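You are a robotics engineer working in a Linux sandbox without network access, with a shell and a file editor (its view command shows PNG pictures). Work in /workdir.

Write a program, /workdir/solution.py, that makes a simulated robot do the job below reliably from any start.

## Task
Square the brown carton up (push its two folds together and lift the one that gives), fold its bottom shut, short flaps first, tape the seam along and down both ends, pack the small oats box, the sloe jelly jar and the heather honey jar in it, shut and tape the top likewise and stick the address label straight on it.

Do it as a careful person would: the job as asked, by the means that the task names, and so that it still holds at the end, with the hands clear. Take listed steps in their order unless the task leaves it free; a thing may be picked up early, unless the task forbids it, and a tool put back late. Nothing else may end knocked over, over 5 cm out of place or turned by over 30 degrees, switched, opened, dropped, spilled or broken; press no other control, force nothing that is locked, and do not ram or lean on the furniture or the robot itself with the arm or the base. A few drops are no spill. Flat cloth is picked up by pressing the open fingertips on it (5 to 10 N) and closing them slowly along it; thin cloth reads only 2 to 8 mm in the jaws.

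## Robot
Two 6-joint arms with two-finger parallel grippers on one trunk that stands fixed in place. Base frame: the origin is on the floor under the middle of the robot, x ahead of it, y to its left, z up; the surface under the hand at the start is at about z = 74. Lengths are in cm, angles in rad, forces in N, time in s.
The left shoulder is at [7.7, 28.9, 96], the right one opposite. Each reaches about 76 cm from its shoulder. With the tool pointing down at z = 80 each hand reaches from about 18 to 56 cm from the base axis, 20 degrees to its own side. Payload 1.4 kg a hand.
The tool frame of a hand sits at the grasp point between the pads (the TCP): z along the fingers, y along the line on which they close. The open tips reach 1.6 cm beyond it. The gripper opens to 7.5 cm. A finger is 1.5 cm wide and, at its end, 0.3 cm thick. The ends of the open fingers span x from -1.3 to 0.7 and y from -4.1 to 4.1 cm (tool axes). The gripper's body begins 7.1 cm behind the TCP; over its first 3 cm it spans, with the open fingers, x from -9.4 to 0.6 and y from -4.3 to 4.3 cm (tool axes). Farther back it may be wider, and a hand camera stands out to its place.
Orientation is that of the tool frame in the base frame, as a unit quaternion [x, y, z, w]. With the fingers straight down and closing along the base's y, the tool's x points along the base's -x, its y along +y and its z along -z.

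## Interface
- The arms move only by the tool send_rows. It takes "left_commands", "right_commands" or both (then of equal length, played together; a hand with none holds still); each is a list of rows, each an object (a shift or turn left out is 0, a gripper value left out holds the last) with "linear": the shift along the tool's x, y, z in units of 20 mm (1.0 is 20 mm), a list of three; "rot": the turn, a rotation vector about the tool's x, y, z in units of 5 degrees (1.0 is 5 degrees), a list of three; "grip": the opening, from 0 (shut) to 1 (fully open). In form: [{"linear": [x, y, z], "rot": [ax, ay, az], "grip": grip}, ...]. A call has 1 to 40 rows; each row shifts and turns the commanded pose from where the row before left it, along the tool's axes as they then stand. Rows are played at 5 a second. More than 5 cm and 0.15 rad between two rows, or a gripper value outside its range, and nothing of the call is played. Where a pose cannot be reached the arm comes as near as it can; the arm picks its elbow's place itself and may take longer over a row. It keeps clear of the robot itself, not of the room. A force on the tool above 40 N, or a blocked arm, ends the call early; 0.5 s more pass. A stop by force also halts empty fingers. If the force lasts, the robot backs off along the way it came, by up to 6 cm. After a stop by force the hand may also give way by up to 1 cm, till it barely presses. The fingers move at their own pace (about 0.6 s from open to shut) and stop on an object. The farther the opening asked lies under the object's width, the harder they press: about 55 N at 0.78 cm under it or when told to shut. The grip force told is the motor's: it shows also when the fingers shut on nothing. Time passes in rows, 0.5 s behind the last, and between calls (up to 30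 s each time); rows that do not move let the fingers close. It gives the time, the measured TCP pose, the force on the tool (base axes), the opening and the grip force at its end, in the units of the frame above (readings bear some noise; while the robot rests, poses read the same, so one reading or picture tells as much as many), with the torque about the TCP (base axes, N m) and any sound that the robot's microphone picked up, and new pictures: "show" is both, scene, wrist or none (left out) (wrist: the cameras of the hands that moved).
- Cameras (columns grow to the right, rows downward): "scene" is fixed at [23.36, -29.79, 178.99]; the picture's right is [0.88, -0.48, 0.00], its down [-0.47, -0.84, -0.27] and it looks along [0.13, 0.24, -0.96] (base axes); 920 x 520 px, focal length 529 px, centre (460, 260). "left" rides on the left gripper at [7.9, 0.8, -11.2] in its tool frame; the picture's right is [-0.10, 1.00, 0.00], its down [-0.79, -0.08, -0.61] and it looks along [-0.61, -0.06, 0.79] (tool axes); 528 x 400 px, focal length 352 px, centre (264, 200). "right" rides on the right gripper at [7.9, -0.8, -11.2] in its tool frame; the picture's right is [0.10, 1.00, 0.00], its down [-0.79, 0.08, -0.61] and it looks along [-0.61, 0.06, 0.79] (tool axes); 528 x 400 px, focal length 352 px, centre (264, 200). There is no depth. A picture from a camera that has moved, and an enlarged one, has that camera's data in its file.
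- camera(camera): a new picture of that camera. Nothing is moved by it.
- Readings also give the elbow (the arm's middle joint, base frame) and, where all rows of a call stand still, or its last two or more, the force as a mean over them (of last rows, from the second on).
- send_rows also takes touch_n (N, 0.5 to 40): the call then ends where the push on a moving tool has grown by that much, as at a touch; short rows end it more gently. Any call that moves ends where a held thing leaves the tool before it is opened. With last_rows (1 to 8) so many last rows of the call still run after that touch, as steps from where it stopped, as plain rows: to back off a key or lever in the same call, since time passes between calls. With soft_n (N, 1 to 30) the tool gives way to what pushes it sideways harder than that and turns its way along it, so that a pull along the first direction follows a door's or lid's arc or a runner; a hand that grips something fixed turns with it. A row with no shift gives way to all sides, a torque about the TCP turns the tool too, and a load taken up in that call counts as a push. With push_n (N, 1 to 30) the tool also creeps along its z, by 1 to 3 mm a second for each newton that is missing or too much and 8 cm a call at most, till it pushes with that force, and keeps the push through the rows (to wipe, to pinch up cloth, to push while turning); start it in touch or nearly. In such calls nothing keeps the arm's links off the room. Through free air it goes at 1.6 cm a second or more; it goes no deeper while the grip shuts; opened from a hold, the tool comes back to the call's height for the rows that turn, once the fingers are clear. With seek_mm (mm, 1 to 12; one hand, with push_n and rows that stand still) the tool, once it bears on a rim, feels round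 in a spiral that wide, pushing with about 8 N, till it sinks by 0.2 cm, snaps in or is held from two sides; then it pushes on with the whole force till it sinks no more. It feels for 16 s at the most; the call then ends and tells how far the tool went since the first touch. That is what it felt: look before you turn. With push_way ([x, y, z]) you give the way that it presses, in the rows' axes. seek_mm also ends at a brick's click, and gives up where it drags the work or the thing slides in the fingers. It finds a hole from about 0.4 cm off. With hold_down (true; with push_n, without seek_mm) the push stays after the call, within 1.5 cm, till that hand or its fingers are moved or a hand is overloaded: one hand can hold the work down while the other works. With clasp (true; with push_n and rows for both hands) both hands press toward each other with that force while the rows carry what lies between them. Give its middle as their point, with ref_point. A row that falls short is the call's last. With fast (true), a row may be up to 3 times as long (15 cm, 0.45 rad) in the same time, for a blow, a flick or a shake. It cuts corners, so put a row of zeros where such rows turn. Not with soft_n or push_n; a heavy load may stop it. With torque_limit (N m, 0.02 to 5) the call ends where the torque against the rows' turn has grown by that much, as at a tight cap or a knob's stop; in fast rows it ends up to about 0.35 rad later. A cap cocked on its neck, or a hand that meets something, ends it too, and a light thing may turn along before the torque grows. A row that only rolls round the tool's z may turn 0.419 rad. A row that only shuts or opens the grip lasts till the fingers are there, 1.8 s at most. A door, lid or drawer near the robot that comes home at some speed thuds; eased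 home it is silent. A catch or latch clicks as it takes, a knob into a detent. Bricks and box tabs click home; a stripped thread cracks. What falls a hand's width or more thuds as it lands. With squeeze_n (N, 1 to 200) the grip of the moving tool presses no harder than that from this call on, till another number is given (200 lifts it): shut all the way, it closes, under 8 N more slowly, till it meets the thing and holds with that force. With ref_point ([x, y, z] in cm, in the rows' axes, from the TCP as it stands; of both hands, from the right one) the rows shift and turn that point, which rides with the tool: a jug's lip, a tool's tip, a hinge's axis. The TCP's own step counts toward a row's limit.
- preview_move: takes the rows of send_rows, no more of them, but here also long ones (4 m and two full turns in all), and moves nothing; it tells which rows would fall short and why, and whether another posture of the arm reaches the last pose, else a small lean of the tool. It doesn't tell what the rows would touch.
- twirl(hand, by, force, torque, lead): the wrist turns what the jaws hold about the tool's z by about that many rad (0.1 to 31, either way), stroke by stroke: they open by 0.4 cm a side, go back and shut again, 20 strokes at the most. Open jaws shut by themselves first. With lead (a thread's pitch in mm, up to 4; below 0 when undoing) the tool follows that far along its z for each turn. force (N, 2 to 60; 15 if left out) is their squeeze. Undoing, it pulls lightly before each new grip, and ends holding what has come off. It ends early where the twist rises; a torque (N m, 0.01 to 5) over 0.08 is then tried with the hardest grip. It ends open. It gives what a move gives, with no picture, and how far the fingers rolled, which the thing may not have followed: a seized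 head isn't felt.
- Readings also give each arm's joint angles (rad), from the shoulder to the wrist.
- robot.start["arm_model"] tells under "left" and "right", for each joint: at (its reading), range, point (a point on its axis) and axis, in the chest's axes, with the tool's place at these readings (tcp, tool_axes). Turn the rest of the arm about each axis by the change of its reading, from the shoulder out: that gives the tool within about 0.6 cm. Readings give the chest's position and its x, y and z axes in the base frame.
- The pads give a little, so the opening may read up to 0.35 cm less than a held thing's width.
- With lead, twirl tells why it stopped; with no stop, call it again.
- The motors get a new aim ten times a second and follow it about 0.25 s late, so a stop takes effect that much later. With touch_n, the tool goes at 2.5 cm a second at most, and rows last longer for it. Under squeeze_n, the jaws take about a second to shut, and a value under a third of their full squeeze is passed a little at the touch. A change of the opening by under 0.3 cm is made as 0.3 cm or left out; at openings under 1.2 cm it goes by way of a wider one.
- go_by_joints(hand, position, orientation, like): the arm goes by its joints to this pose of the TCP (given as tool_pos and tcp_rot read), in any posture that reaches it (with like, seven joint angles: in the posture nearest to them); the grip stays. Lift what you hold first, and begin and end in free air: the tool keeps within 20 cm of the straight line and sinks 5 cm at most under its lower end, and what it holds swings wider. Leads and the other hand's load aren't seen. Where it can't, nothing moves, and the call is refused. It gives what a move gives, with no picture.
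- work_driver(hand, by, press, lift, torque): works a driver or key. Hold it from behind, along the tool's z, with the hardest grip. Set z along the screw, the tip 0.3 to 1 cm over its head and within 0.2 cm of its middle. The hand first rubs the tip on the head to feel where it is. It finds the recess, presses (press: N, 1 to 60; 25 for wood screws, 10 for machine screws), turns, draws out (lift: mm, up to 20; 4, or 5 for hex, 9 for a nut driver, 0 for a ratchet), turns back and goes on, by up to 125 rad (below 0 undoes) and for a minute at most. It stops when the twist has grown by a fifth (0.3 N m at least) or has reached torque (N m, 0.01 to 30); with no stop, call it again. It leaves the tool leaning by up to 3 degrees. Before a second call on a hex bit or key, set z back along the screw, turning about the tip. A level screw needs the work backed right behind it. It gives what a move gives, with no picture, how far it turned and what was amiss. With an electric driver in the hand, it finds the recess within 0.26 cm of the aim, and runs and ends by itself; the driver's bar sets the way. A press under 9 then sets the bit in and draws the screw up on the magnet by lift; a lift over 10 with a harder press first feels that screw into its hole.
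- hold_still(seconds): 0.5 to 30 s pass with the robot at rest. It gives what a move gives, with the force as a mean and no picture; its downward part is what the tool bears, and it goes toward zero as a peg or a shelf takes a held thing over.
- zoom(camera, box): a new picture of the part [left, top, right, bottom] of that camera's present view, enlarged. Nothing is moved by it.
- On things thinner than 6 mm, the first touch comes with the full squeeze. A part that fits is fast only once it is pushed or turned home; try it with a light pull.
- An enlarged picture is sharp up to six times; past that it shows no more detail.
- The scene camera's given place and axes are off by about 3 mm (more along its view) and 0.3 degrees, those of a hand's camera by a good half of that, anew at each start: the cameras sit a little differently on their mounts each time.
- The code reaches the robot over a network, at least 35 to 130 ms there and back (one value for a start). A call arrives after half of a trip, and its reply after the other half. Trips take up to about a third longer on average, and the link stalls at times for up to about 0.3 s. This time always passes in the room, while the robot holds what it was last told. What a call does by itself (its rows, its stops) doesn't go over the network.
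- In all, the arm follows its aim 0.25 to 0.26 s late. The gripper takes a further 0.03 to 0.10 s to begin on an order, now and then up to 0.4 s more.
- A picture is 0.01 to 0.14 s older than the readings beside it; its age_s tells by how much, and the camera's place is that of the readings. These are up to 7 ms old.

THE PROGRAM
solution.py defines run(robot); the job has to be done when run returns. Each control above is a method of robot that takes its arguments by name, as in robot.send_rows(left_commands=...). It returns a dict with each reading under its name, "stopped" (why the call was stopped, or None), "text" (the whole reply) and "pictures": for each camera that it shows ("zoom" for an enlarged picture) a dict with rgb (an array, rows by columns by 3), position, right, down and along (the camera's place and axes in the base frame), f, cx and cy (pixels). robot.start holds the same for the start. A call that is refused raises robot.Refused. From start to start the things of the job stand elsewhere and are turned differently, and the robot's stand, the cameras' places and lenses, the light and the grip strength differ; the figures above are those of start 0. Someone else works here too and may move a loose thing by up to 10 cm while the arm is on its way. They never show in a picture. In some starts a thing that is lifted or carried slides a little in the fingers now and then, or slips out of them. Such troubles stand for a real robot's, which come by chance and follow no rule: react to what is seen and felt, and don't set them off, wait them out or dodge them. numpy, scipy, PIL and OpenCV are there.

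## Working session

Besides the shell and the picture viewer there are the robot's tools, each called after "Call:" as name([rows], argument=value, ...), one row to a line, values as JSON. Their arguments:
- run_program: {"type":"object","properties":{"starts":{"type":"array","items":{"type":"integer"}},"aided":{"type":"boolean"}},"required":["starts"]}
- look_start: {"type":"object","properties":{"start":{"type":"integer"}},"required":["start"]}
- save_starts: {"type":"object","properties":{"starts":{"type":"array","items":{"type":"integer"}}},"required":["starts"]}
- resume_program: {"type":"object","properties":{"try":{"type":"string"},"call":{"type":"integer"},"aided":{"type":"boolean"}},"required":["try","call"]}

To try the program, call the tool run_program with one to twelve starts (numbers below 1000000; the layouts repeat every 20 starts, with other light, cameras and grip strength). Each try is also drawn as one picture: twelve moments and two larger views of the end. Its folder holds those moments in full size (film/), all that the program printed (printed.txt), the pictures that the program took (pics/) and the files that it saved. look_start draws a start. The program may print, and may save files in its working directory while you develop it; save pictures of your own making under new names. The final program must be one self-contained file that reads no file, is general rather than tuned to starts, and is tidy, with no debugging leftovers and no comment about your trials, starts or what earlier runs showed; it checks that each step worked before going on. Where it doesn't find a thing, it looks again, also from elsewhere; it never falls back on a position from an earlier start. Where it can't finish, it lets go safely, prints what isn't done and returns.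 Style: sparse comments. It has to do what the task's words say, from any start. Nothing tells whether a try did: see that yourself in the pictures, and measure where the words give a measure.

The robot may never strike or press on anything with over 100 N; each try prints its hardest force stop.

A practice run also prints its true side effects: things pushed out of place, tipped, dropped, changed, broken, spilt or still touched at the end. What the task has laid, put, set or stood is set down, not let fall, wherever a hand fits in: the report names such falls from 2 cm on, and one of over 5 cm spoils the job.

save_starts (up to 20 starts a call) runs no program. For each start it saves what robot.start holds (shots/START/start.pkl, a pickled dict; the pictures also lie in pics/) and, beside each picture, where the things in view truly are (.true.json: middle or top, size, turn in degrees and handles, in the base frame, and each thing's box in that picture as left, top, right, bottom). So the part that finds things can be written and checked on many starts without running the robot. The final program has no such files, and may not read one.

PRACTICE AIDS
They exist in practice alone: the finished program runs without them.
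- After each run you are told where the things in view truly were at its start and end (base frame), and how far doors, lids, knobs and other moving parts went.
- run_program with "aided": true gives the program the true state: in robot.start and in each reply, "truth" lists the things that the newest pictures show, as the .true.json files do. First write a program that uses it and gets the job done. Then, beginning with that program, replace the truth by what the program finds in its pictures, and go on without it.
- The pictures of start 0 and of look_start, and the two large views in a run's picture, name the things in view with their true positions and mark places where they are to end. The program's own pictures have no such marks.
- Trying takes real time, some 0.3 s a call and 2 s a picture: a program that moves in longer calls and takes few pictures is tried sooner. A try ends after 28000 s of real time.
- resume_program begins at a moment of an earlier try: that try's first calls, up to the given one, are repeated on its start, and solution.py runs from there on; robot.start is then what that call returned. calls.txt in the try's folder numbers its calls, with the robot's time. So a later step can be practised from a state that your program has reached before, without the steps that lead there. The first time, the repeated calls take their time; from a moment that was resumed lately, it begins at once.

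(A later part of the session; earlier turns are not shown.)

```bash
cd /workdir/dev; ls -la; wc -l *.py; cat b.sh; cat ed.py
```

```text
total 588
drwxr-xr-x 3 agent agent   4096 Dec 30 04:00 .
drwxr-xr-x 8 agent agent   4096 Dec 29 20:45 ..
-rwxr-xr-x 1 agent agent    429 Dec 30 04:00 b.sh
-rw-r--r-- 1 agent agent   6699 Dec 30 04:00 body.py
-rwxr-xr-x 1 agent agent    163 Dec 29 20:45 build.sh
-rw-r--r-- 1 agent agent 149959 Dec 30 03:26 cal.pkl
-rw-r--r-- 1 agent agent   1802 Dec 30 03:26 cal1.py
-rw-r--r-- 1 agent agent   2269 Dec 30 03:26 cal2.py
-rw-r--r-- 1 agent agent    510 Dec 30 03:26 cal3.py
-rw-r--r-- 1 agent agent   1584 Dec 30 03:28 cal4.py
-rw-r--r-- 1 agent agent   2075 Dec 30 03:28 cal5.py
-rw-r--r-- 1 agent agent    753 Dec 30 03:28 cal6.py
-rw-r--r-- 1 agent agent    971 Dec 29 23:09 crop.py
-rw-r--r-- 1 agent agent   8795 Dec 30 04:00 dbg.py
-rw-r--r-- 1 agent agent   2351 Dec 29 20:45 e1.py
-rw-r--r-- 1 agent agent   2826 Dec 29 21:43 e10.py
-rw-r--r-- 1 agent agent   1851 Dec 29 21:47 e11.py
-rw-r--r-- 1 agent agent   1166 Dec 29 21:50 e12.py
-rw-r--r-- 1 agent agent   6196 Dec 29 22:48 e13.py
-rw-r--r-- 1 agent agent   1202 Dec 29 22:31 e14.py
-rw-r--r-- 1 agent agent   1832 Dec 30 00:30 e15.py
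-rw-r--r-- 1 agent agent   1681 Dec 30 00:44 e16.py
-rw-r--r-- 1 agent agent   3462 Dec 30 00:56 e17.py
-rw-r--r-- 1 agent agent    515 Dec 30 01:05 e18.py
-rw-r--r-- 1 agent agent   1078 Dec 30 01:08 e19.py
-rw-r--r-- 1 agent agent    580 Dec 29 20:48 e2.py
-rw-r--r-- 1 agent agent    542 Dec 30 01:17 e20.py
-rw-r--r-- 1 agent agent   2377 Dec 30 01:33 e21.py
-rw-r--r-- 1 agent agent   1768 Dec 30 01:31 e22.py
-rw-r--r-- 1 agent agent   1334 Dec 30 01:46 e23.py
-rw-r--r-- 1 agent agent    674 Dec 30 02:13 e24.py
-rw-r--r-- 1 agent agent   1242 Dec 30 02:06 e25.py
-rw-r--r-- 1 agent agent   1112 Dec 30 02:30 e26.py
-rw-r--r-- 1 agent agent    936 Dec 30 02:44 e27.py
-rw-r--r-- 1 agent agent    867 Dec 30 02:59 e28.py
-rw-r--r-- 1 agent agent   2930 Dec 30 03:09 e29.py
-rw-r--r-- 1 agent agent   2672 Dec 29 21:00 e3.py
-rw-r--r-- 1 agent agent   1256 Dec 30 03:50 e30.py
-rw-r--r-- 1 agent agent   1650 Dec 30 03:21 e31.py
-rw-r--r-- 1 agent agent   1630 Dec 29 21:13 e4.py
-rw-r--r-- 1 agent agent    235 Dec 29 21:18 e5.py
-rw-r--r-- 1 agent agent   2172 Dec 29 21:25 e6.py
-rw-r--r-- 1 agent agent   2118 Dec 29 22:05 e7.py
-rw-r--r-- 1 agent agent   1877 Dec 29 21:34 e8.py
-rw-r--r-- 1 agent agent   1767 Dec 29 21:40 e9.py
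-rw-r--r-- 1 agent agent   1437 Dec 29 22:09 e_open.py
-rw-r--r-- 1 agent agent    333 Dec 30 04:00 ed.py
-rw-r--r-- 1 agent agent   1671 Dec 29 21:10 gfit.py
-rw-r--r-- 1 agent agent   5337 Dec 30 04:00 job.py
-rw-r--r-- 1 agent agent   4576 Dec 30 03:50 kin.py
-rw-r--r-- 1 agent agent    980 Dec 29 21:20 lay.py
-rwxr-xr-x 1 agent agent    269 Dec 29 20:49 m.sh
-rw-r--r-- 1 agent agent     65 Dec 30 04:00 main_dev.py
-rw-r--r-- 1 agent agent   2697 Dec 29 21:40 mock.py
-rw-r--r-- 1 agent agent    869 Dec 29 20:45 mont.py
drwxr-xr-x 2 agent agent   4096 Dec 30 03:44 old10
-rwxr-xr-x 1 agent agent    118 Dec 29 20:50 p.sh
-rw-r--r-- 1 agent agent    638 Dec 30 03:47 pt2.py
-rw-r--r-- 1 agent agent   1854 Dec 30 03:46 ptools.py
-rw-r--r-- 1 agent agent   1287 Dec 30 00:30 rel.py
-rw-r--r-- 1 agent agent    367 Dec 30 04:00 res.py
-rw-r--r-- 1 agent agent  10803 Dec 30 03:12 resume.py
-rw-r--r-- 1 agent agent   6750 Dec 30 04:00 rig.py
-rw-r--r-- 1 agent agent   1529 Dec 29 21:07 s1.py
-rw-r--r-- 1 agent agent   1165 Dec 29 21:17 s2.py
-rw-r--r-- 1 agent agent   1367 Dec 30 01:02 s3.py
-rw-r--r-- 1 agent agent   1399 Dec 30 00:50 s4.py
-rw-r--r-- 1 agent agent    645 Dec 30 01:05 s5.py
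-rw-r--r-- 1 agent agent   1541 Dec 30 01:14 s6.py
-rw-r--r-- 1 agent agent   5403 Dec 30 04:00 s_carry.py
-rw-r--r-- 1 agent agent  15720 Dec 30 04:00 s_flaps.py
-rw-r--r-- 1 agent agent   7001 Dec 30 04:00 s_job.py
-rw-r--r-- 1 agent agent   4327 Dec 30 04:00 s_label.py
-rw-r--r-- 1 agent agent  14087 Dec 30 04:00 s_look.py
-rw-r--r-- 1 agent agent    376 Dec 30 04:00 s_main.py
-rw-r--r-- 1 agent agent  10006 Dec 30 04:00 s_open.py
-rw-r--r-- 1 agent agent   4721 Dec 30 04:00 s_pack.py
-rw-r--r-- 1 agent agent   8173 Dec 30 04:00 s_tape.py
-rw-r--r-- 1 agent agent  12908 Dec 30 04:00 see.py
-rw-r--r-- 1 agent agent    609 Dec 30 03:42 t1.py
-rw-r--r-- 1 agent agent   1764 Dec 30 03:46 t2.py
-rw-r--r-- 1 agent agent    990 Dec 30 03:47 t3.py
-rw-r--r-- 1 agent agent    906 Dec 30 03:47 t4.py
-rw-r--r-- 1 agent agent    406 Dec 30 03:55 t5.py
-rw-r--r-- 1 agent agent   1443 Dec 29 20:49 tools.py
-rw-r--r-- 1 agent agent    830 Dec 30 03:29 v1.py
   148 body.py
    27 cal1.py
    31 cal2.py
     6 cal3.py
    21 cal4.py
    29 cal5.py
    12 cal6.py
    13 crop.py
   138 dbg.py
    46 e1.py
    41 e10.py
    29 e11.py
    21 e12.py
    96 e13.py
    25 e14.py
    30 e15.py
    25 e16.py
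    45 e17.py
     8 e18.py
    17 e19.py
    12 e2.py
     7 e20.py
    37 e21.py
    27 e22.py
    20 e23.py
    14 e24.py
    19 e25.py
    19 e26.py
    14 e27.py
    19 e28.py
    41 e29.py
    43 e3.py
    15 e30.py
    27 e31.py
    29 e4.py
     5 e5.py
    33 e6.py
    32 e7.py
    31 e8.py
    25 e9.py
    19 e_open.py
     9 ed.py
    28 gfit.py
   112 job.py
   134 kin.py
    22 lay.py
     4 main_dev.py
    44 mock.py
    15 mont.py
     8 pt2.py
    27 ptools.py
    17 rel.py
     5 res.py
     2 resume.py
   150 rig.py
    38 s1.py
    19 s2.py
    28 s3.py
    23 s4.py
     7 s5.py
    32 s6.py
    98 s_carry.py
   250 s_flaps.py
   186 s_job.py
    82 s_label.py
   245 s_look.py
    13 s_main.py
   173 s_open.py
    78 s_pack.py
   141 s_tape.py
   243 see.py
    11 t1.py
    25 t2.py
    13 t3.py
    12 t4.py
     6 t5.py
    24 tools.py
    16 v1.py
  3636 total
# b.sh UNTIL [RUN CK]
cd /workdir/dev; [ -n "$2" ] && python3 res.py $2 $3
echo -e "\ndef run(robot):\n    global PEEK; PEEK=${PEEK:-False}\n    drive(robot, $1)" > main_dev.py
cat kin.py rig.py body.py job.py see.py s_look.py s_open.py s_flaps.py s_carry.py s_tape.py s_pack.py s_label.py s_job.py dbg.py $([ -n "$2" ] && echo resume.py) ${MAIN:-main_dev.py} > ../solution.py; python3 -m py_compile ../solution.py && echo built
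def sub(f,*pairs):
    s=open('/workdir/dev/'+f).read()
    for a,b in pairs:
        assert a in s,(f,a)
        s=s.replace(a,b)
    open('/workdir/dev/'+f,'w').write(s)
def cut(f,a,b,new):
    s=open('/workdir/dev/'+f).read(); i=s.index(a); j=s.index(b,i+1) if b else len(s)
    open('/workdir/dev/'+f,'w').write(s[:i]+new+s[j:])
```

```bash
cd /workdir/dev; cat kin.py rig.py body.py job.py
```

```text
import itertools
import math
import numpy as np
import cv2
from scipy.ndimage import correlate1d, map_coordinates
from scipy.optimize import least_squares
from scipy.spatial.transform import Rotation

TABLE = 74.0
X, Y, Z = np.eye(3)
rad, deg = math.radians, math.degrees


def vec(*a):
    return np.array(a, float)


def unit(v):
    v = np.asarray(v, float)
    return v / np.linalg.norm(v)


def wrap(a, period=2 * math.pi):
    return (a + period / 2) % period - period / 2


def turn(axis, angle):
    return Rotation.from_rotvec(unit(axis) * angle).as_matrix()


def rotvec(R):
    return Rotation.from_matrix(R).as_rotvec()


def pose(p=(0, 0, 0), R=np.eye(3)):
    T = np.eye(4)
    T[:3, :3], T[:3, 3] = R, p
    return T


def inv(T):
    return pose(-T[:3, :3].T @ T[:3, 3], T[:3, :3].T)


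def apply(T, p):
    return np.asarray(p, float) @ T[:3, :3].T + T[:3, 3]


def axes(z, x=None, y=None):
    """Tool orientation with the fingers along z and its x (or y) as near as can be to the given one."""
    z = unit(z)
    x = unit(np.cross(y, z)) if x is None else unit(np.asarray(x, float) - z * np.dot(x, z))
    return np.column_stack([x, np.cross(z, x), z])


def blend(A, B, s):
    R = A[:3, :3] @ Rotation.from_rotvec(s * rotvec(A[:3, :3].T @ B[:3, :3])).as_matrix()
    return pose(A[:3, 3] + s * (B[:3, 3] - A[:3, 3]), R)


def gap(A, B):
    return np.linalg.norm(A[:3, 3] - B[:3, 3]), np.linalg.norm(rotvec(A[:3, :3].T @ B[:3, :3]))


# ---------------------------------------------------------------- arm kinematics

UPPER, FORE, BEND, LINK, HAND, OFFSET = 26.4, 25.22, 0.2402, 7.39, 16.68, 4.4
LOW = vec(-2.58, -1.535, 0.035, -1.535, 0.035, -2.059)
HIGH = vec(3.02, 2.059, 3.054, 1.535, 3.106, 2.059)
TIP = vec(-0.2, 0, 1.6)
SIDE = {"left": 1.0, "right": -1.0}
AS_READ = np.zeros(9)
SKEW = dict.fromkeys(SIDE, AS_READ)  # how far each arm's six joints and its foot lie off their readings


def chain(hand, q, skew=None):
    """Tool pose and the places of shoulder, elbow, wrist and wrist motor for joint readings q."""
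    s, skew = SIDE[hand], SKEW[hand] if skew is None else skew
    q = q + skew[:6]
    out = vec(math.cos(q[0]), -s * math.sin(q[0]), 0)
    side = np.cross(Z, out)
    lean = lambda a: math.sin(a) * out + math.cos(a) * Z
    shoulder = vec(6, 30 * s, 96) + skew[6:] + 2 * out
    elbow = shoulder + UPPER * lean(q[1])
    wrist = elbow + FORE * lean(q[1] + q[2] - BEND)
    d = lean(q[1] + q[2] + q[3])
    joint = wrist + LINK * d
    x0 = np.cross(side, d)
    z = math.sin(q[4]) * d - s * math.cos(q[4]) * side
    x = math.cos(q[5]) * x0 - s * math.sin(q[5]) * np.cross(z, x0)
    return pose(joint + HAND * z + OFFSET * x, np.column_stack([x, np.cross(z, x), z])), (shoulder, elbow, wrist, joint - 4.8 * x0)


def solve(hand, T, skew=None):
    """Joint readings for a tool pose and the least room to any limit (below 0: out of reach)."""
    s, skew = SIDE[hand], SKEW[hand] if skew is None else skew
    x, z = T[:3, 0], T[:3, 2]
    joint = T[:3, 3] - OFFSET * x - HAND * z - vec(6, 30 * s, 96) - skew[6:]
    a = math.atan2(joint[1], joint[0])
    out = vec(math.cos(a), math.sin(a), 0)
    side = vec(-out[1], out[0], 0)
    pitch = wrap(math.atan2(z @ out, z[2]) - 2.4) + 2.4
    d = math.sin(pitch) * out + math.cos(pitch) * Z
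    r, h = joint @ out - 2 - LINK * math.sin(pitch), joint[2] - LINK * math.cos(pitch)
    reach = math.hypot(r, h)
    inner = math.acos(max(-1, min(1, (reach ** 2 - UPPER ** 2 - FORE ** 2) / (2 * UPPER * FORE))))
    q1 = wrap(math.atan2(r, h) - 1) + 1 - math.atan2(FORE * math.sin(inner), UPPER + FORE * math.cos(inner))
    x0 = np.cross(side, d)
    q = vec(-s * a, q1, inner + BEND, pitch - q1 - inner - BEND, math.atan2(z @ d, -s * (z @ side)),
            math.atan2(-s * (x @ np.cross(z, x0)), x @ x0)) - skew[:6]
    room = min((q - LOW).min(), (HIGH - q).min(), (UPPER + FORE - 0.5 - reach) / 10)
    return q, room


def as_read(hand, T):
    return chain(hand, solve(hand, T)[0], AS_READ)[0]


def as_true(hand, T):
    return chain(hand, solve(hand, T, AS_READ)[0])[0]


def ease(hand, T, at=TIP, spare=0.06):
    """The pose nearest to T that the arm can take, with the tool's point `at` left in place."""
    q, room = solve(hand, T)
    if room >= spare:
        return T
    low, high = LOW + spare, HIGH - spare
    low[2] = 0.62

    def miss(q):
        A = chain(hand, q)[0]
        return np.r_[apply(A, at) - apply(T, at), 0.5 * rotvec(A[:3, :3].T @ T[:3, :3])]
    return chain(hand, least_squares(miss, np.clip(q, low + 1e-3, high - 1e-3), bounds=(low, high)).x)[0]


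# ---------------------------------------------------------------- motion

DOWN = axes(-Z, x=-X)
OPENING = 7.5


class Failed(Exception):
    """The job can't be finished."""


class Amiss(Exception):
    """A step went wrong and may be tried anew."""


class Rig:
    """Keeps both arms' commanded poses and turns waypoints into rows."""

    def __init__(self, robot):
        self.robot, self.last = robot, robot.start
        SKEW.update(dict.fromkeys(SIDE, AS_READ))
        self.aim = {h: self.at(h) for h in SIDE}

    def reading(self, hand):
        return pose(self.last[hand + "_tool_pos"], Rotation.from_quat(self.last[hand + "_tcp_rot"]).as_matrix())

    def at(self, hand):
        return as_true(hand, self.reading(hand))

    def force(self, hand):
        return vec(*self.last[hand + "_contact_force"])

    def width(self, hand):
        return self.last[hand + "_width"]

    def play(self, paths, grips=None, **options):
        """Plays one pose a row for each hand. Tells whether all were within reach."""
        n = max(len(p) for p in paths.values())
        paths = {h: [self.aim[h]] + [ease(h, T, spare=0.015) for T in list(p) + [p[-1]] * (n - len(p))] for h, p in paths.items()}
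        paths = {h: [as_read(h, T) for T in p] for h, p in paths.items()}
        parts = [max(math.ceil(max(np.divide(gap(p[i], p[i + 1]), (4.95, 0.149))) + 1e-9) for p in paths.values()) for i in range(n)]
        source = [i for i, m in enumerate(parts) for _ in range(m)]
        paths = {h: p[:1] + [blend(p[i], p[i + 1], (k + 1) / m) for i, m in enumerate(parts) for k in range(m)] for h, p in paths.items()}
        n = len(source)
        for first in range(0, n, 40):
            call = {}
            for h, path in paths.items():
                rows = []
                for i in range(first, min(first + 40, n)):
                    step = inv(path[i]) @ path[i + 1]
                    row = {"linear": (step[:3, 3] / 2).tolist(), "rot": (rotvec(step[:3, :3]) / rad(5)).tolist()}
                    if grips and grips.get(h) is not None:
                        g = grips[h][min(source[i], len(grips[h]) - 1)] if np.ndim(grips[h]) else grips[h]
                        row["grip"] = float(np.clip(g / OPENING, 0, 1))
                    rows.append(row)
                call[h + "_commands"] = rows
            self.last = self.robot.send_rows(**call, **options)
            stop = self.last["stopped"] or ("out of reach" if "out of reach" in self.last["text"] else None)
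            for h, path in paths.items():
                part = path[first:first + 41]
                self.aim[h] = as_true(h, self.nearest(h, part) if stop else part[-1])
            if "commanded pose is now the measured one" in self.last["text"]:
                self.aim = {h: self.at(h) for h in SIDE}
            if stop: print('   ! stop', self.last['time'], str(stop)[:110], [l[:150] for l in self.last['text'].split('\n') if 'reach' in l or 'leant' in l][:1])  #D
            if 'heard' in self.last['text']: print('   ~', [l for l in self.last['text'].split('\n') if 'heard' in l])  #D
            if self.last["stopped"]:
                raise Amiss(self.last["stopped"])
            if stop:
                return False
        return True

    def nearest(self, hand, path):
        here = self.reading(hand)
        fine = [blend(a, b, s) for a, b in zip(path, path[1:]) for s in np.linspace(0, 1, 11)]
        return min(fine, key=lambda T: gap(T, here)[0] + 5 * gap(T, here)[1])

    def move(self, left=None, right=None, speed=15.0, spin=0.6, grips=None, rest=0, **options):
        """Straight moves through waypoints; with both hands, their legs are played together."""
        ways = {h: [w] if np.ndim(w) == 2 else list(w) for h, w in (("left", left), ("right", right)) if w is not None}
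        legs = max(len(w) for w in ways.values())
        paths, at = {h: [] for h in ways}, dict(self.aim)
        for k in range(legs):
            to = {h: w[min(k, len(w) - 1)] for h, w in ways.items()}
            n = max(max(gap(at[h], to[h])[0] / min(speed / 5, 4.9), gap(at[h], to[h])[1] / min(spin / 5, 0.147)) for h in ways)
            n = max(1, math.ceil(n - 1e-6))
            for h in ways:
                paths[h] += [blend(at[h], to[h], (i + 1) / n) for i in range(n)]
            at.update(to)
        for h in paths:
            paths[h] += [paths[h][-1]] * rest
        return self.play(paths, grips, **options)

    def go(self, hand, way, grip=None, **options):
        return self.move(**{hand: way}, grips={hand: grip}, **options)

    def by_joints(self, hand, way, speed):
        """Rows that follow the joints' straight way through the waypoints."""
        qs = [np.clip(solve(hand, T)[0], LOW, HIGH) for T in way]
        fine = [blend(way[0], chain(hand, qs[0])[0], s) for s in np.linspace(0, 1, 21)]
        fine += [chain(hand, a + (b - a) * s)[0] for a, b in zip(qs, qs[1:]) for s in np.linspace(0, 1, 101)]
        path, at = [], way[0]
        for T, after in zip(fine, fine[1:]):
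            d, a = gap(at, after)
            if d > speed / 5 or a > 0.14:
                path.append(T)
                at = T
        return path + [fine[-1]]

    def jaws(self, hand, opening, **options):
        return self.play({hand: [self.aim[hand]] * 2}, {hand: opening}, **options)

    def shift(self, hand, by, **options):
        return self.go(hand, pose(by) @ self.aim[hand], **options)

    def settle(self, hand, goal, tries=2, within=0.2):
        """Takes up the lag of the soft joints."""
        for _ in range(tries):
            here = self.at(hand)
            d, a = gap(here, goal)
            if d < within and a < 0.02:
                break
            aim = self.aim[hand]
            self.go(hand, pose(aim[:3, 3] + goal[:3, 3] - here[:3, 3], goal[:3, :3] @ here[:3, :3].T @ aim[:3, :3]))

    def picture(self, camera, box=None):
        if box is None:
            return self.robot.camera(camera=camera)["pictures"][camera]
        return self.robot.zoom(camera=camera, box=[int(round(b)) for b in box])["pictures"]["zoom"]


def project(pic, p):
    d = np.asarray(p, float) - pic["position"]
    depth = d @ pic["along"]
    return np.stack([pic["cx"] + pic["f"] * (d @ pic["right"]) / depth, pic["cy"] + pic["f"] * (d @ pic["down"]) / depth], -1)


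def ray(pic, uv):
    uv = np.asarray(uv, float)
    return (pic["along"] + (uv[..., :1] - pic["cx"]) / pic["f"] * pic["right"] + (uv[..., 1:] - pic["cy"]) / pic["f"] * pic["down"])


def on_level(pic, uv, z):
    d = ray(pic, uv)
    return pic["position"] + d * (z - pic["position"][2]) / d[..., 2:]


def mount(hand):
    s = SIDE[hand]
    return vec(7.9, 0.8 * s, -11.2), axes(vec(-0.61, -0.06 * s, 0.79), x=vec(-0.10 * s, 1, 0))


STIFF = vec(80, 80, 80, 10, 10, 10)


def tip(p, R, at=TIP):
    """Tool pose that has its point `at` on p."""
    return pose(np.asarray(p, float) - R @ at, R)


def stiffness(hand, T, at):
    """Force for each cm that a point of the tool is held off its aim."""
    q = solve(hand, T)[0]
    J = np.array([apply(chain(hand, q + 1e-4 * d)[0], at) - apply(chain(hand, q)[0], at) for d in np.eye(6)]) / 1e-4
    return np.linalg.inv(J.T @ (J / STIFF[:, None]) / 100)


def pushing(hand, T, *loads):
    """The aim that brings the soft arm to T while it exerts these (force, tool point) loads."""
    q = solve(hand, T)[0]
    here, near = chain(hand, q)[0], [chain(hand, q + 1e-4 * d)[0] for d in np.eye(6)]
    torque = np.zeros(6)
    for load in loads:
        force, at = load if isinstance(load, tuple) else (load, TIP)
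        torque += [(apply(N, at) - apply(here, at)) @ force / 1e-2 for N in near]
    return chain(hand, np.clip(q + torque / STIFF, LOW + 0.02, HIGH - 0.02))[0]


# ---------------------------------------------------------------- room to move

FINGER = vec((-0.3, 0.15, 1.2, 0.4), (-0.3, 0.3, 0.0, 0.6), (-1.8, 0.3, -0.4, 0.6), (-0.2, 0.6, -1.8, 0.8), (-2.2, 0.6, -2.2, 0.8),
             (-4.2, 0.7, -2.4, 0.8), (-0.6, 1.2, -4.0, 1.2), (-3.4, 1.2, -4.4, 1.2), (-6.2, 1.2, -4.2, 1.2),
             (-0.9, 1.6, -6.0, 1.6), (-4.4, 1.6, -6.0, 1.6), (-7.9, 1.6, -6.0, 1.6))
PALM = vec(*[(x, y, -7.9, 1.3) for x in (-8.4, -4.4, -0.4) for y in (-3.3, 0, 3.3)],
           *[(-4.4, 0, z, 3.0) for z in (-10.5, -13.5, -16.7)], (1.5, 0, -12.5, 1.5), (5, 0, -13, 1.5), (8.6, 0, -12.1, 2.2))
TIPS, LINKS = 10, 15


def balls(hand, T, opening=0.0, load=(), joints=None):
    """Rows of centre and radius: the fingertips first, then the hand, what it holds, and the arm."""
    one = FINGER + vec(0, opening / 2, 0, 0)
    local = np.vstack([np.stack([one, one * vec(1, -1, 1, 1)], 1).reshape(-1, 4), PALM, np.reshape(load, (-1, 4))])
    shoulder, elbow, wrist, motor = joints or chain(hand, solve(hand, T)[0])[1]
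    arm = np.vstack([motor, (wrist + apply(T, (-OFFSET, 0, -HAND))) / 2, np.linspace(wrist, elbow, 6), np.linspace(elbow, shoulder, 7)])
    return np.column_stack([np.vstack([apply(T, local[:, :3]), arm]), np.r_[local[:, 3], [3.6] * 8, [4.1] * 6, 5.5]])


def block(T, size, rounding=0.0):
    return inv(T), np.asarray(size, float) / 2 - rounding, rounding


def clearance(cloud, blocks):
    least = 99.0
    for back, half, rounding in blocks:
        d = np.abs(apply(back, cloud[:, :3])) - half
        least = min(least, (np.linalg.norm(np.maximum(d, 0), axis=1) + np.minimum(d.max(1), 0) - cloud[:, 3]).min() - rounding)
    return least


def apart(one, other):
    return (np.linalg.norm(one[:, None, :3] - other[:, :3], axis=2) - one[:, None, 3] - other[:, 3]).min()


BODY = pose((-4, 0, 55.4)), vec(40, 80, 60)
STAND, MAST = block(*BODY), block(pose((-3, 0, 120)), (22, 26, 80))


def margin(hand, T, blocks=(), opening=0.0, load=(), worked=(), other=None):
    """Least room in cm to the joints' ends, the robot, the table and the blocks; the fingertips may touch `worked`."""
    q, room = solve(hand, T)
    if room < -0.02:
        return 30 * room
    joints = chain(hand, q)[1]
    cloud = balls(hand, T, opening, load, joints)
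    return min(30 * room, clearance(cloud[:-7], [STAND, MAST, *blocks]), apart(cloud[:-12], cloud[-7:]),
               1.0 + (cloud[TIPS:, 2] - cloud[TIPS:, 3]).min() - TABLE, 1.0 + clearance(cloud[TIPS:], worked),
               99 if other is None else apart(cloud, other) - 1.5)


# ---------------------------------------------------------------- the carton

LONG, SHORT, BOARD, FLAP = 11.0, 7.5, 0.35, 7.5
HINGE = {"front": 5.08, "back": 5.08, "left": 4.62, "right": 4.62}


class Carton:
    """Its frame has x along the front wall, y from there inward and z toward the end that is worked on."""

    def __init__(self, T, angle=math.pi / 2, flaps=None, lower=None):
        self.T, self.angle = T, angle
        self.flaps = dict(flaps or dict.fromkeys(HINGE, 0.0))
        self.lower = dict(lower or dict.fromkeys(HINGE, 0.0))
        self.a, self.b, self.u, self.o = T[:3].T

    def but(self, T=None, angle=None, **flaps):
        return Carton(self.T if T is None else T, self.angle if angle is None else angle, {**self.flaps, **flaps}, self.lower)

    def wall(self, name):
        """Middle of the wall's inner face, the way along it, its inward normal and half its length."""
        s = self.a * math.cos(self.angle) + self.b * math.sin(self.angle)
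        m = np.cross(s, self.u)
        return {"front": (self.o - SHORT * s, self.a, self.b, LONG), "back": (self.o + SHORT * s, self.a, -self.b, LONG),
                "left": (self.o - LONG * self.a, s, m, SHORT), "right": (self.o + LONG * self.a, s, -m, SHORT)}[name]

    def panels(self):
        """Frame (x along, y toward the free edge, z outward) and size of each wall and flap."""
        found = {}
        for name, h in HINGE.items():
            middle, along, inward, half = self.wall(name)
            parts = {name: (middle, self.u, -inward, 2 * h)}
            for key, up, f in ((name + " flap", self.u, self.flaps[name]), (name + " lower", -self.u, self.lower[name])):
                way = up * math.cos(f) + inward * math.sin(f)
                parts[key] = middle + h * up + FLAP / 2 * way, way, up * math.sin(f) - inward * math.cos(f), FLAP
            for key, (p, way, out, width) in parts.items():
                found[key] = pose(p + BOARD / 2 * out, np.column_stack([along, way, out])), vec(2 * half, width, BOARD)
        return found

    def blocks(self, *skip):
        return [block(*panel) for name, panel in self.panels().items() if name not in skip]

    def cloud(self):
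        grid = vec(*[(x, y, 0) for x in np.linspace(-0.5, 0.5, 6) for y in (-0.5, 0, 0.5)])
        points = np.vstack([apply(T, grid * size) for T, size in self.panels().values()])
        return np.column_stack([points, np.full(len(points), 0.2)])


def level(way):
    way = unit(np.asarray(way) * [1, 1, 0])
    return way, np.cross(Z, way)


def heading(angle):
    return vec(math.cos(angle), math.sin(angle), 0)


def azimuth(way):
    return math.atan2(way[1], way[0])


def lying(front, yaw, angle):
    """The carton on its front wall, whose middle is over this spot, with its bottom toward the robot."""
    a, n = level(heading(yaw))
    o = vec(front[0], front[1], TABLE + BOARD) + SHORT * (a * math.cos(angle) + Z * math.sin(angle))
    return Carton(pose(o, np.column_stack([a, Z, -n])), angle)


def standing(spot, yaw, height, angle=math.pi / 2):
    return Carton(pose((spot[0], spot[1], TABLE + height), turn(Z, yaw)), angle)


# ---------------------------------------------------------------- getting about

OTHER = {"left": "right", "right": "left"}


def joint_path(hand, way, step=3.0):
    qs = [np.clip(solve(hand, T)[0], LOW, HIGH) for T in way]
    path = [chain(hand, qs[0])[0]]
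    for a, b in zip(qs, qs[1:]):
        n = max(1, math.ceil(np.abs(b - a) @ (30, 30, 22, 14, 10, 7) / step))
        path += [chain(hand, a + (b - a) * (i + 1) / n)[0] for i in range(n)]
    return path


def backed(T, by, up=0.0):
    return pose(T[:3, 3] - by * T[:3, 2] + up * Z, T[:3, :3])


def pick(hand, variants, blocks, enough=2.0, **how):
    """Of (cost, poses, ...) variants, the one with the best of room and cost, after its room."""
    best = -99.0, -99.0, variants[0]
    for variant in sorted(variants, key=lambda v: v[0]):
        room = enough
        for T in variant[1]:
            if room - variant[0] <= best[0]:
                break
            room = min(room, margin(hand, T, blocks, **how))
        if room - variant[0] > best[0]:
            best = room - variant[0], room, variant
    return best[1:]


class Mover(Rig):
    """Finds ways for the hands round what stands on the table."""

    def __init__(self, robot):
        super().__init__(robot)
        self.things, self.carton, self.held = {}, None, dict.fromkeys(SIDE)
        self.load, self.weight = {h: () for h in SIDE}, {h: () for h in SIDE}

    def around(self, *skip):
        return [b for name, parts in self.things.items() if name not in skip for b in parts]

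    def cloud(self, hand, T=None):
        return balls(hand, self.at(hand) if T is None else T, self.width(hand), self.load[hand])

    def bearing(self, hand, T, *loads):
        return pushing(hand, T, *self.weight[hand], *loads) if self.weight[hand] or loads else T

    def route(self, hand, goal, opening, other):
        start, blocks = self.at(hand), self.around() + (self.carton.blocks() if self.carton else [])
        room = lambda T: margin(hand, T, blocks, opening, self.load[hand], other=other)
        ends = room(start), room(goal)

        def lack(way, worst):
            most = -9.0
            for T in joint_path(hand, [start] + way)[1:-1]:
                far = [gap(T, E)[0] + 6 * gap(T, E)[1] for E in (start, goal)]
                most = max(most, min(2.0, *(e - 0.3 + 0.25 * d for e, d in zip(ends, far))) - room(T))
                if most >= worst:
                    break
            return most

        def ways():
            yield [goal]
            off = lambda T, back, up: ease(hand, backed(T, back, up), spare=0.1)
            steps = (3, 3), (0, 6), (7, 0), (6, 8), (0, 14), (8, 18)
            for one, two in sorted(((p, q) for p in steps for q in steps), key=lambda pq: sum(pq[0] + pq[1])):
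                yield [off(start, *one), off(goal, *two), goal]
            luck = np.random.default_rng(0)
            for _ in range(120):
                q = (solve(hand, start)[0] + solve(hand, goal)[0]) / 2 + luck.normal(0, 0.4, 6) - vec(0.1, 0.3, 0, 0, 0, 0)
                one, two = (steps[i] for i in luck.integers(0, 4, 2))
                yield [off(start, *one), chain(hand, np.clip(q, LOW + 0.15, HIGH - 0.15))[0], off(goal, *two), goal]
        best = 99.0, None
        for way in ways():
            short = lack(way, best[0])
            if short < best[0]:
                best = short, way
            if short <= 0:
                break
        return best

    def travel(self, left=None, right=None, grips=None, speed=24.0, again=True):
        """Takes one hand or both through free air."""
        goals = {h: T for h, T in (("left", left), ("right", right)) if T is not None}
        grips = grips or {}
        wide = {h: max(self.width(h), grips.get(h) or 0) for h in goals}
        plans = []
        for order in [list(goals), list(goals)[::-1]][:len(goals)]:
            at, plan = {h: self.at(h) for h in SIDE}, {}
            for h in order:
                plan[h] = self.route(h, goals[h], wide[h], self.cloud(OTHER[h], at[OTHER[h]]))
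                at[h] = goals[h]
            plans.append((max(short for short, _ in plan.values()), {h: way for h, (_, way) in plan.items()}))
            if plans[-1][0] <= 0:
                break
        short, ways = min(plans, key=lambda p: p[0])
        if short > 0: print('   ! tight way', round(short,1), *[(h,min((why(h,T,self.around()+(self.carton.blocks() if self.carton else []),wide[h],self.load[h],other=self.cloud(OTHER[h])) for T in joint_path(h,[self.at(h)]+w)),key=lambda t:float(t.split(':')[1]))) for h,w in ways.items()])  #D
        paths = {h: self.by_joints(h, [self.at(h)] + way, speed) for h, way in ways.items()}
        together = len(paths) == 2 and all(
            apart(*(self.cloud(h, p[min(i, len(p) - 1)]) for h, p in paths.items())) > 3 for i in range(max(map(len, paths.values()))))
        for part in [paths] if together else [{h: p} for h, p in paths.items()]:
            if not self.play({h: [self.bearing(h, T) for T in p] for h, p in part.items()}, grips):
                if not again:
                    raise Amiss("a way was out of reach")
                return self.travel(left, right, grips, speed, False)

    def rise(self, by=6.0, hands=SIDE):
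        self.move(**{h: self.bearing(h, ease(h, backed(self.at(h), 0, by))) for h in hands}, speed=10)
```

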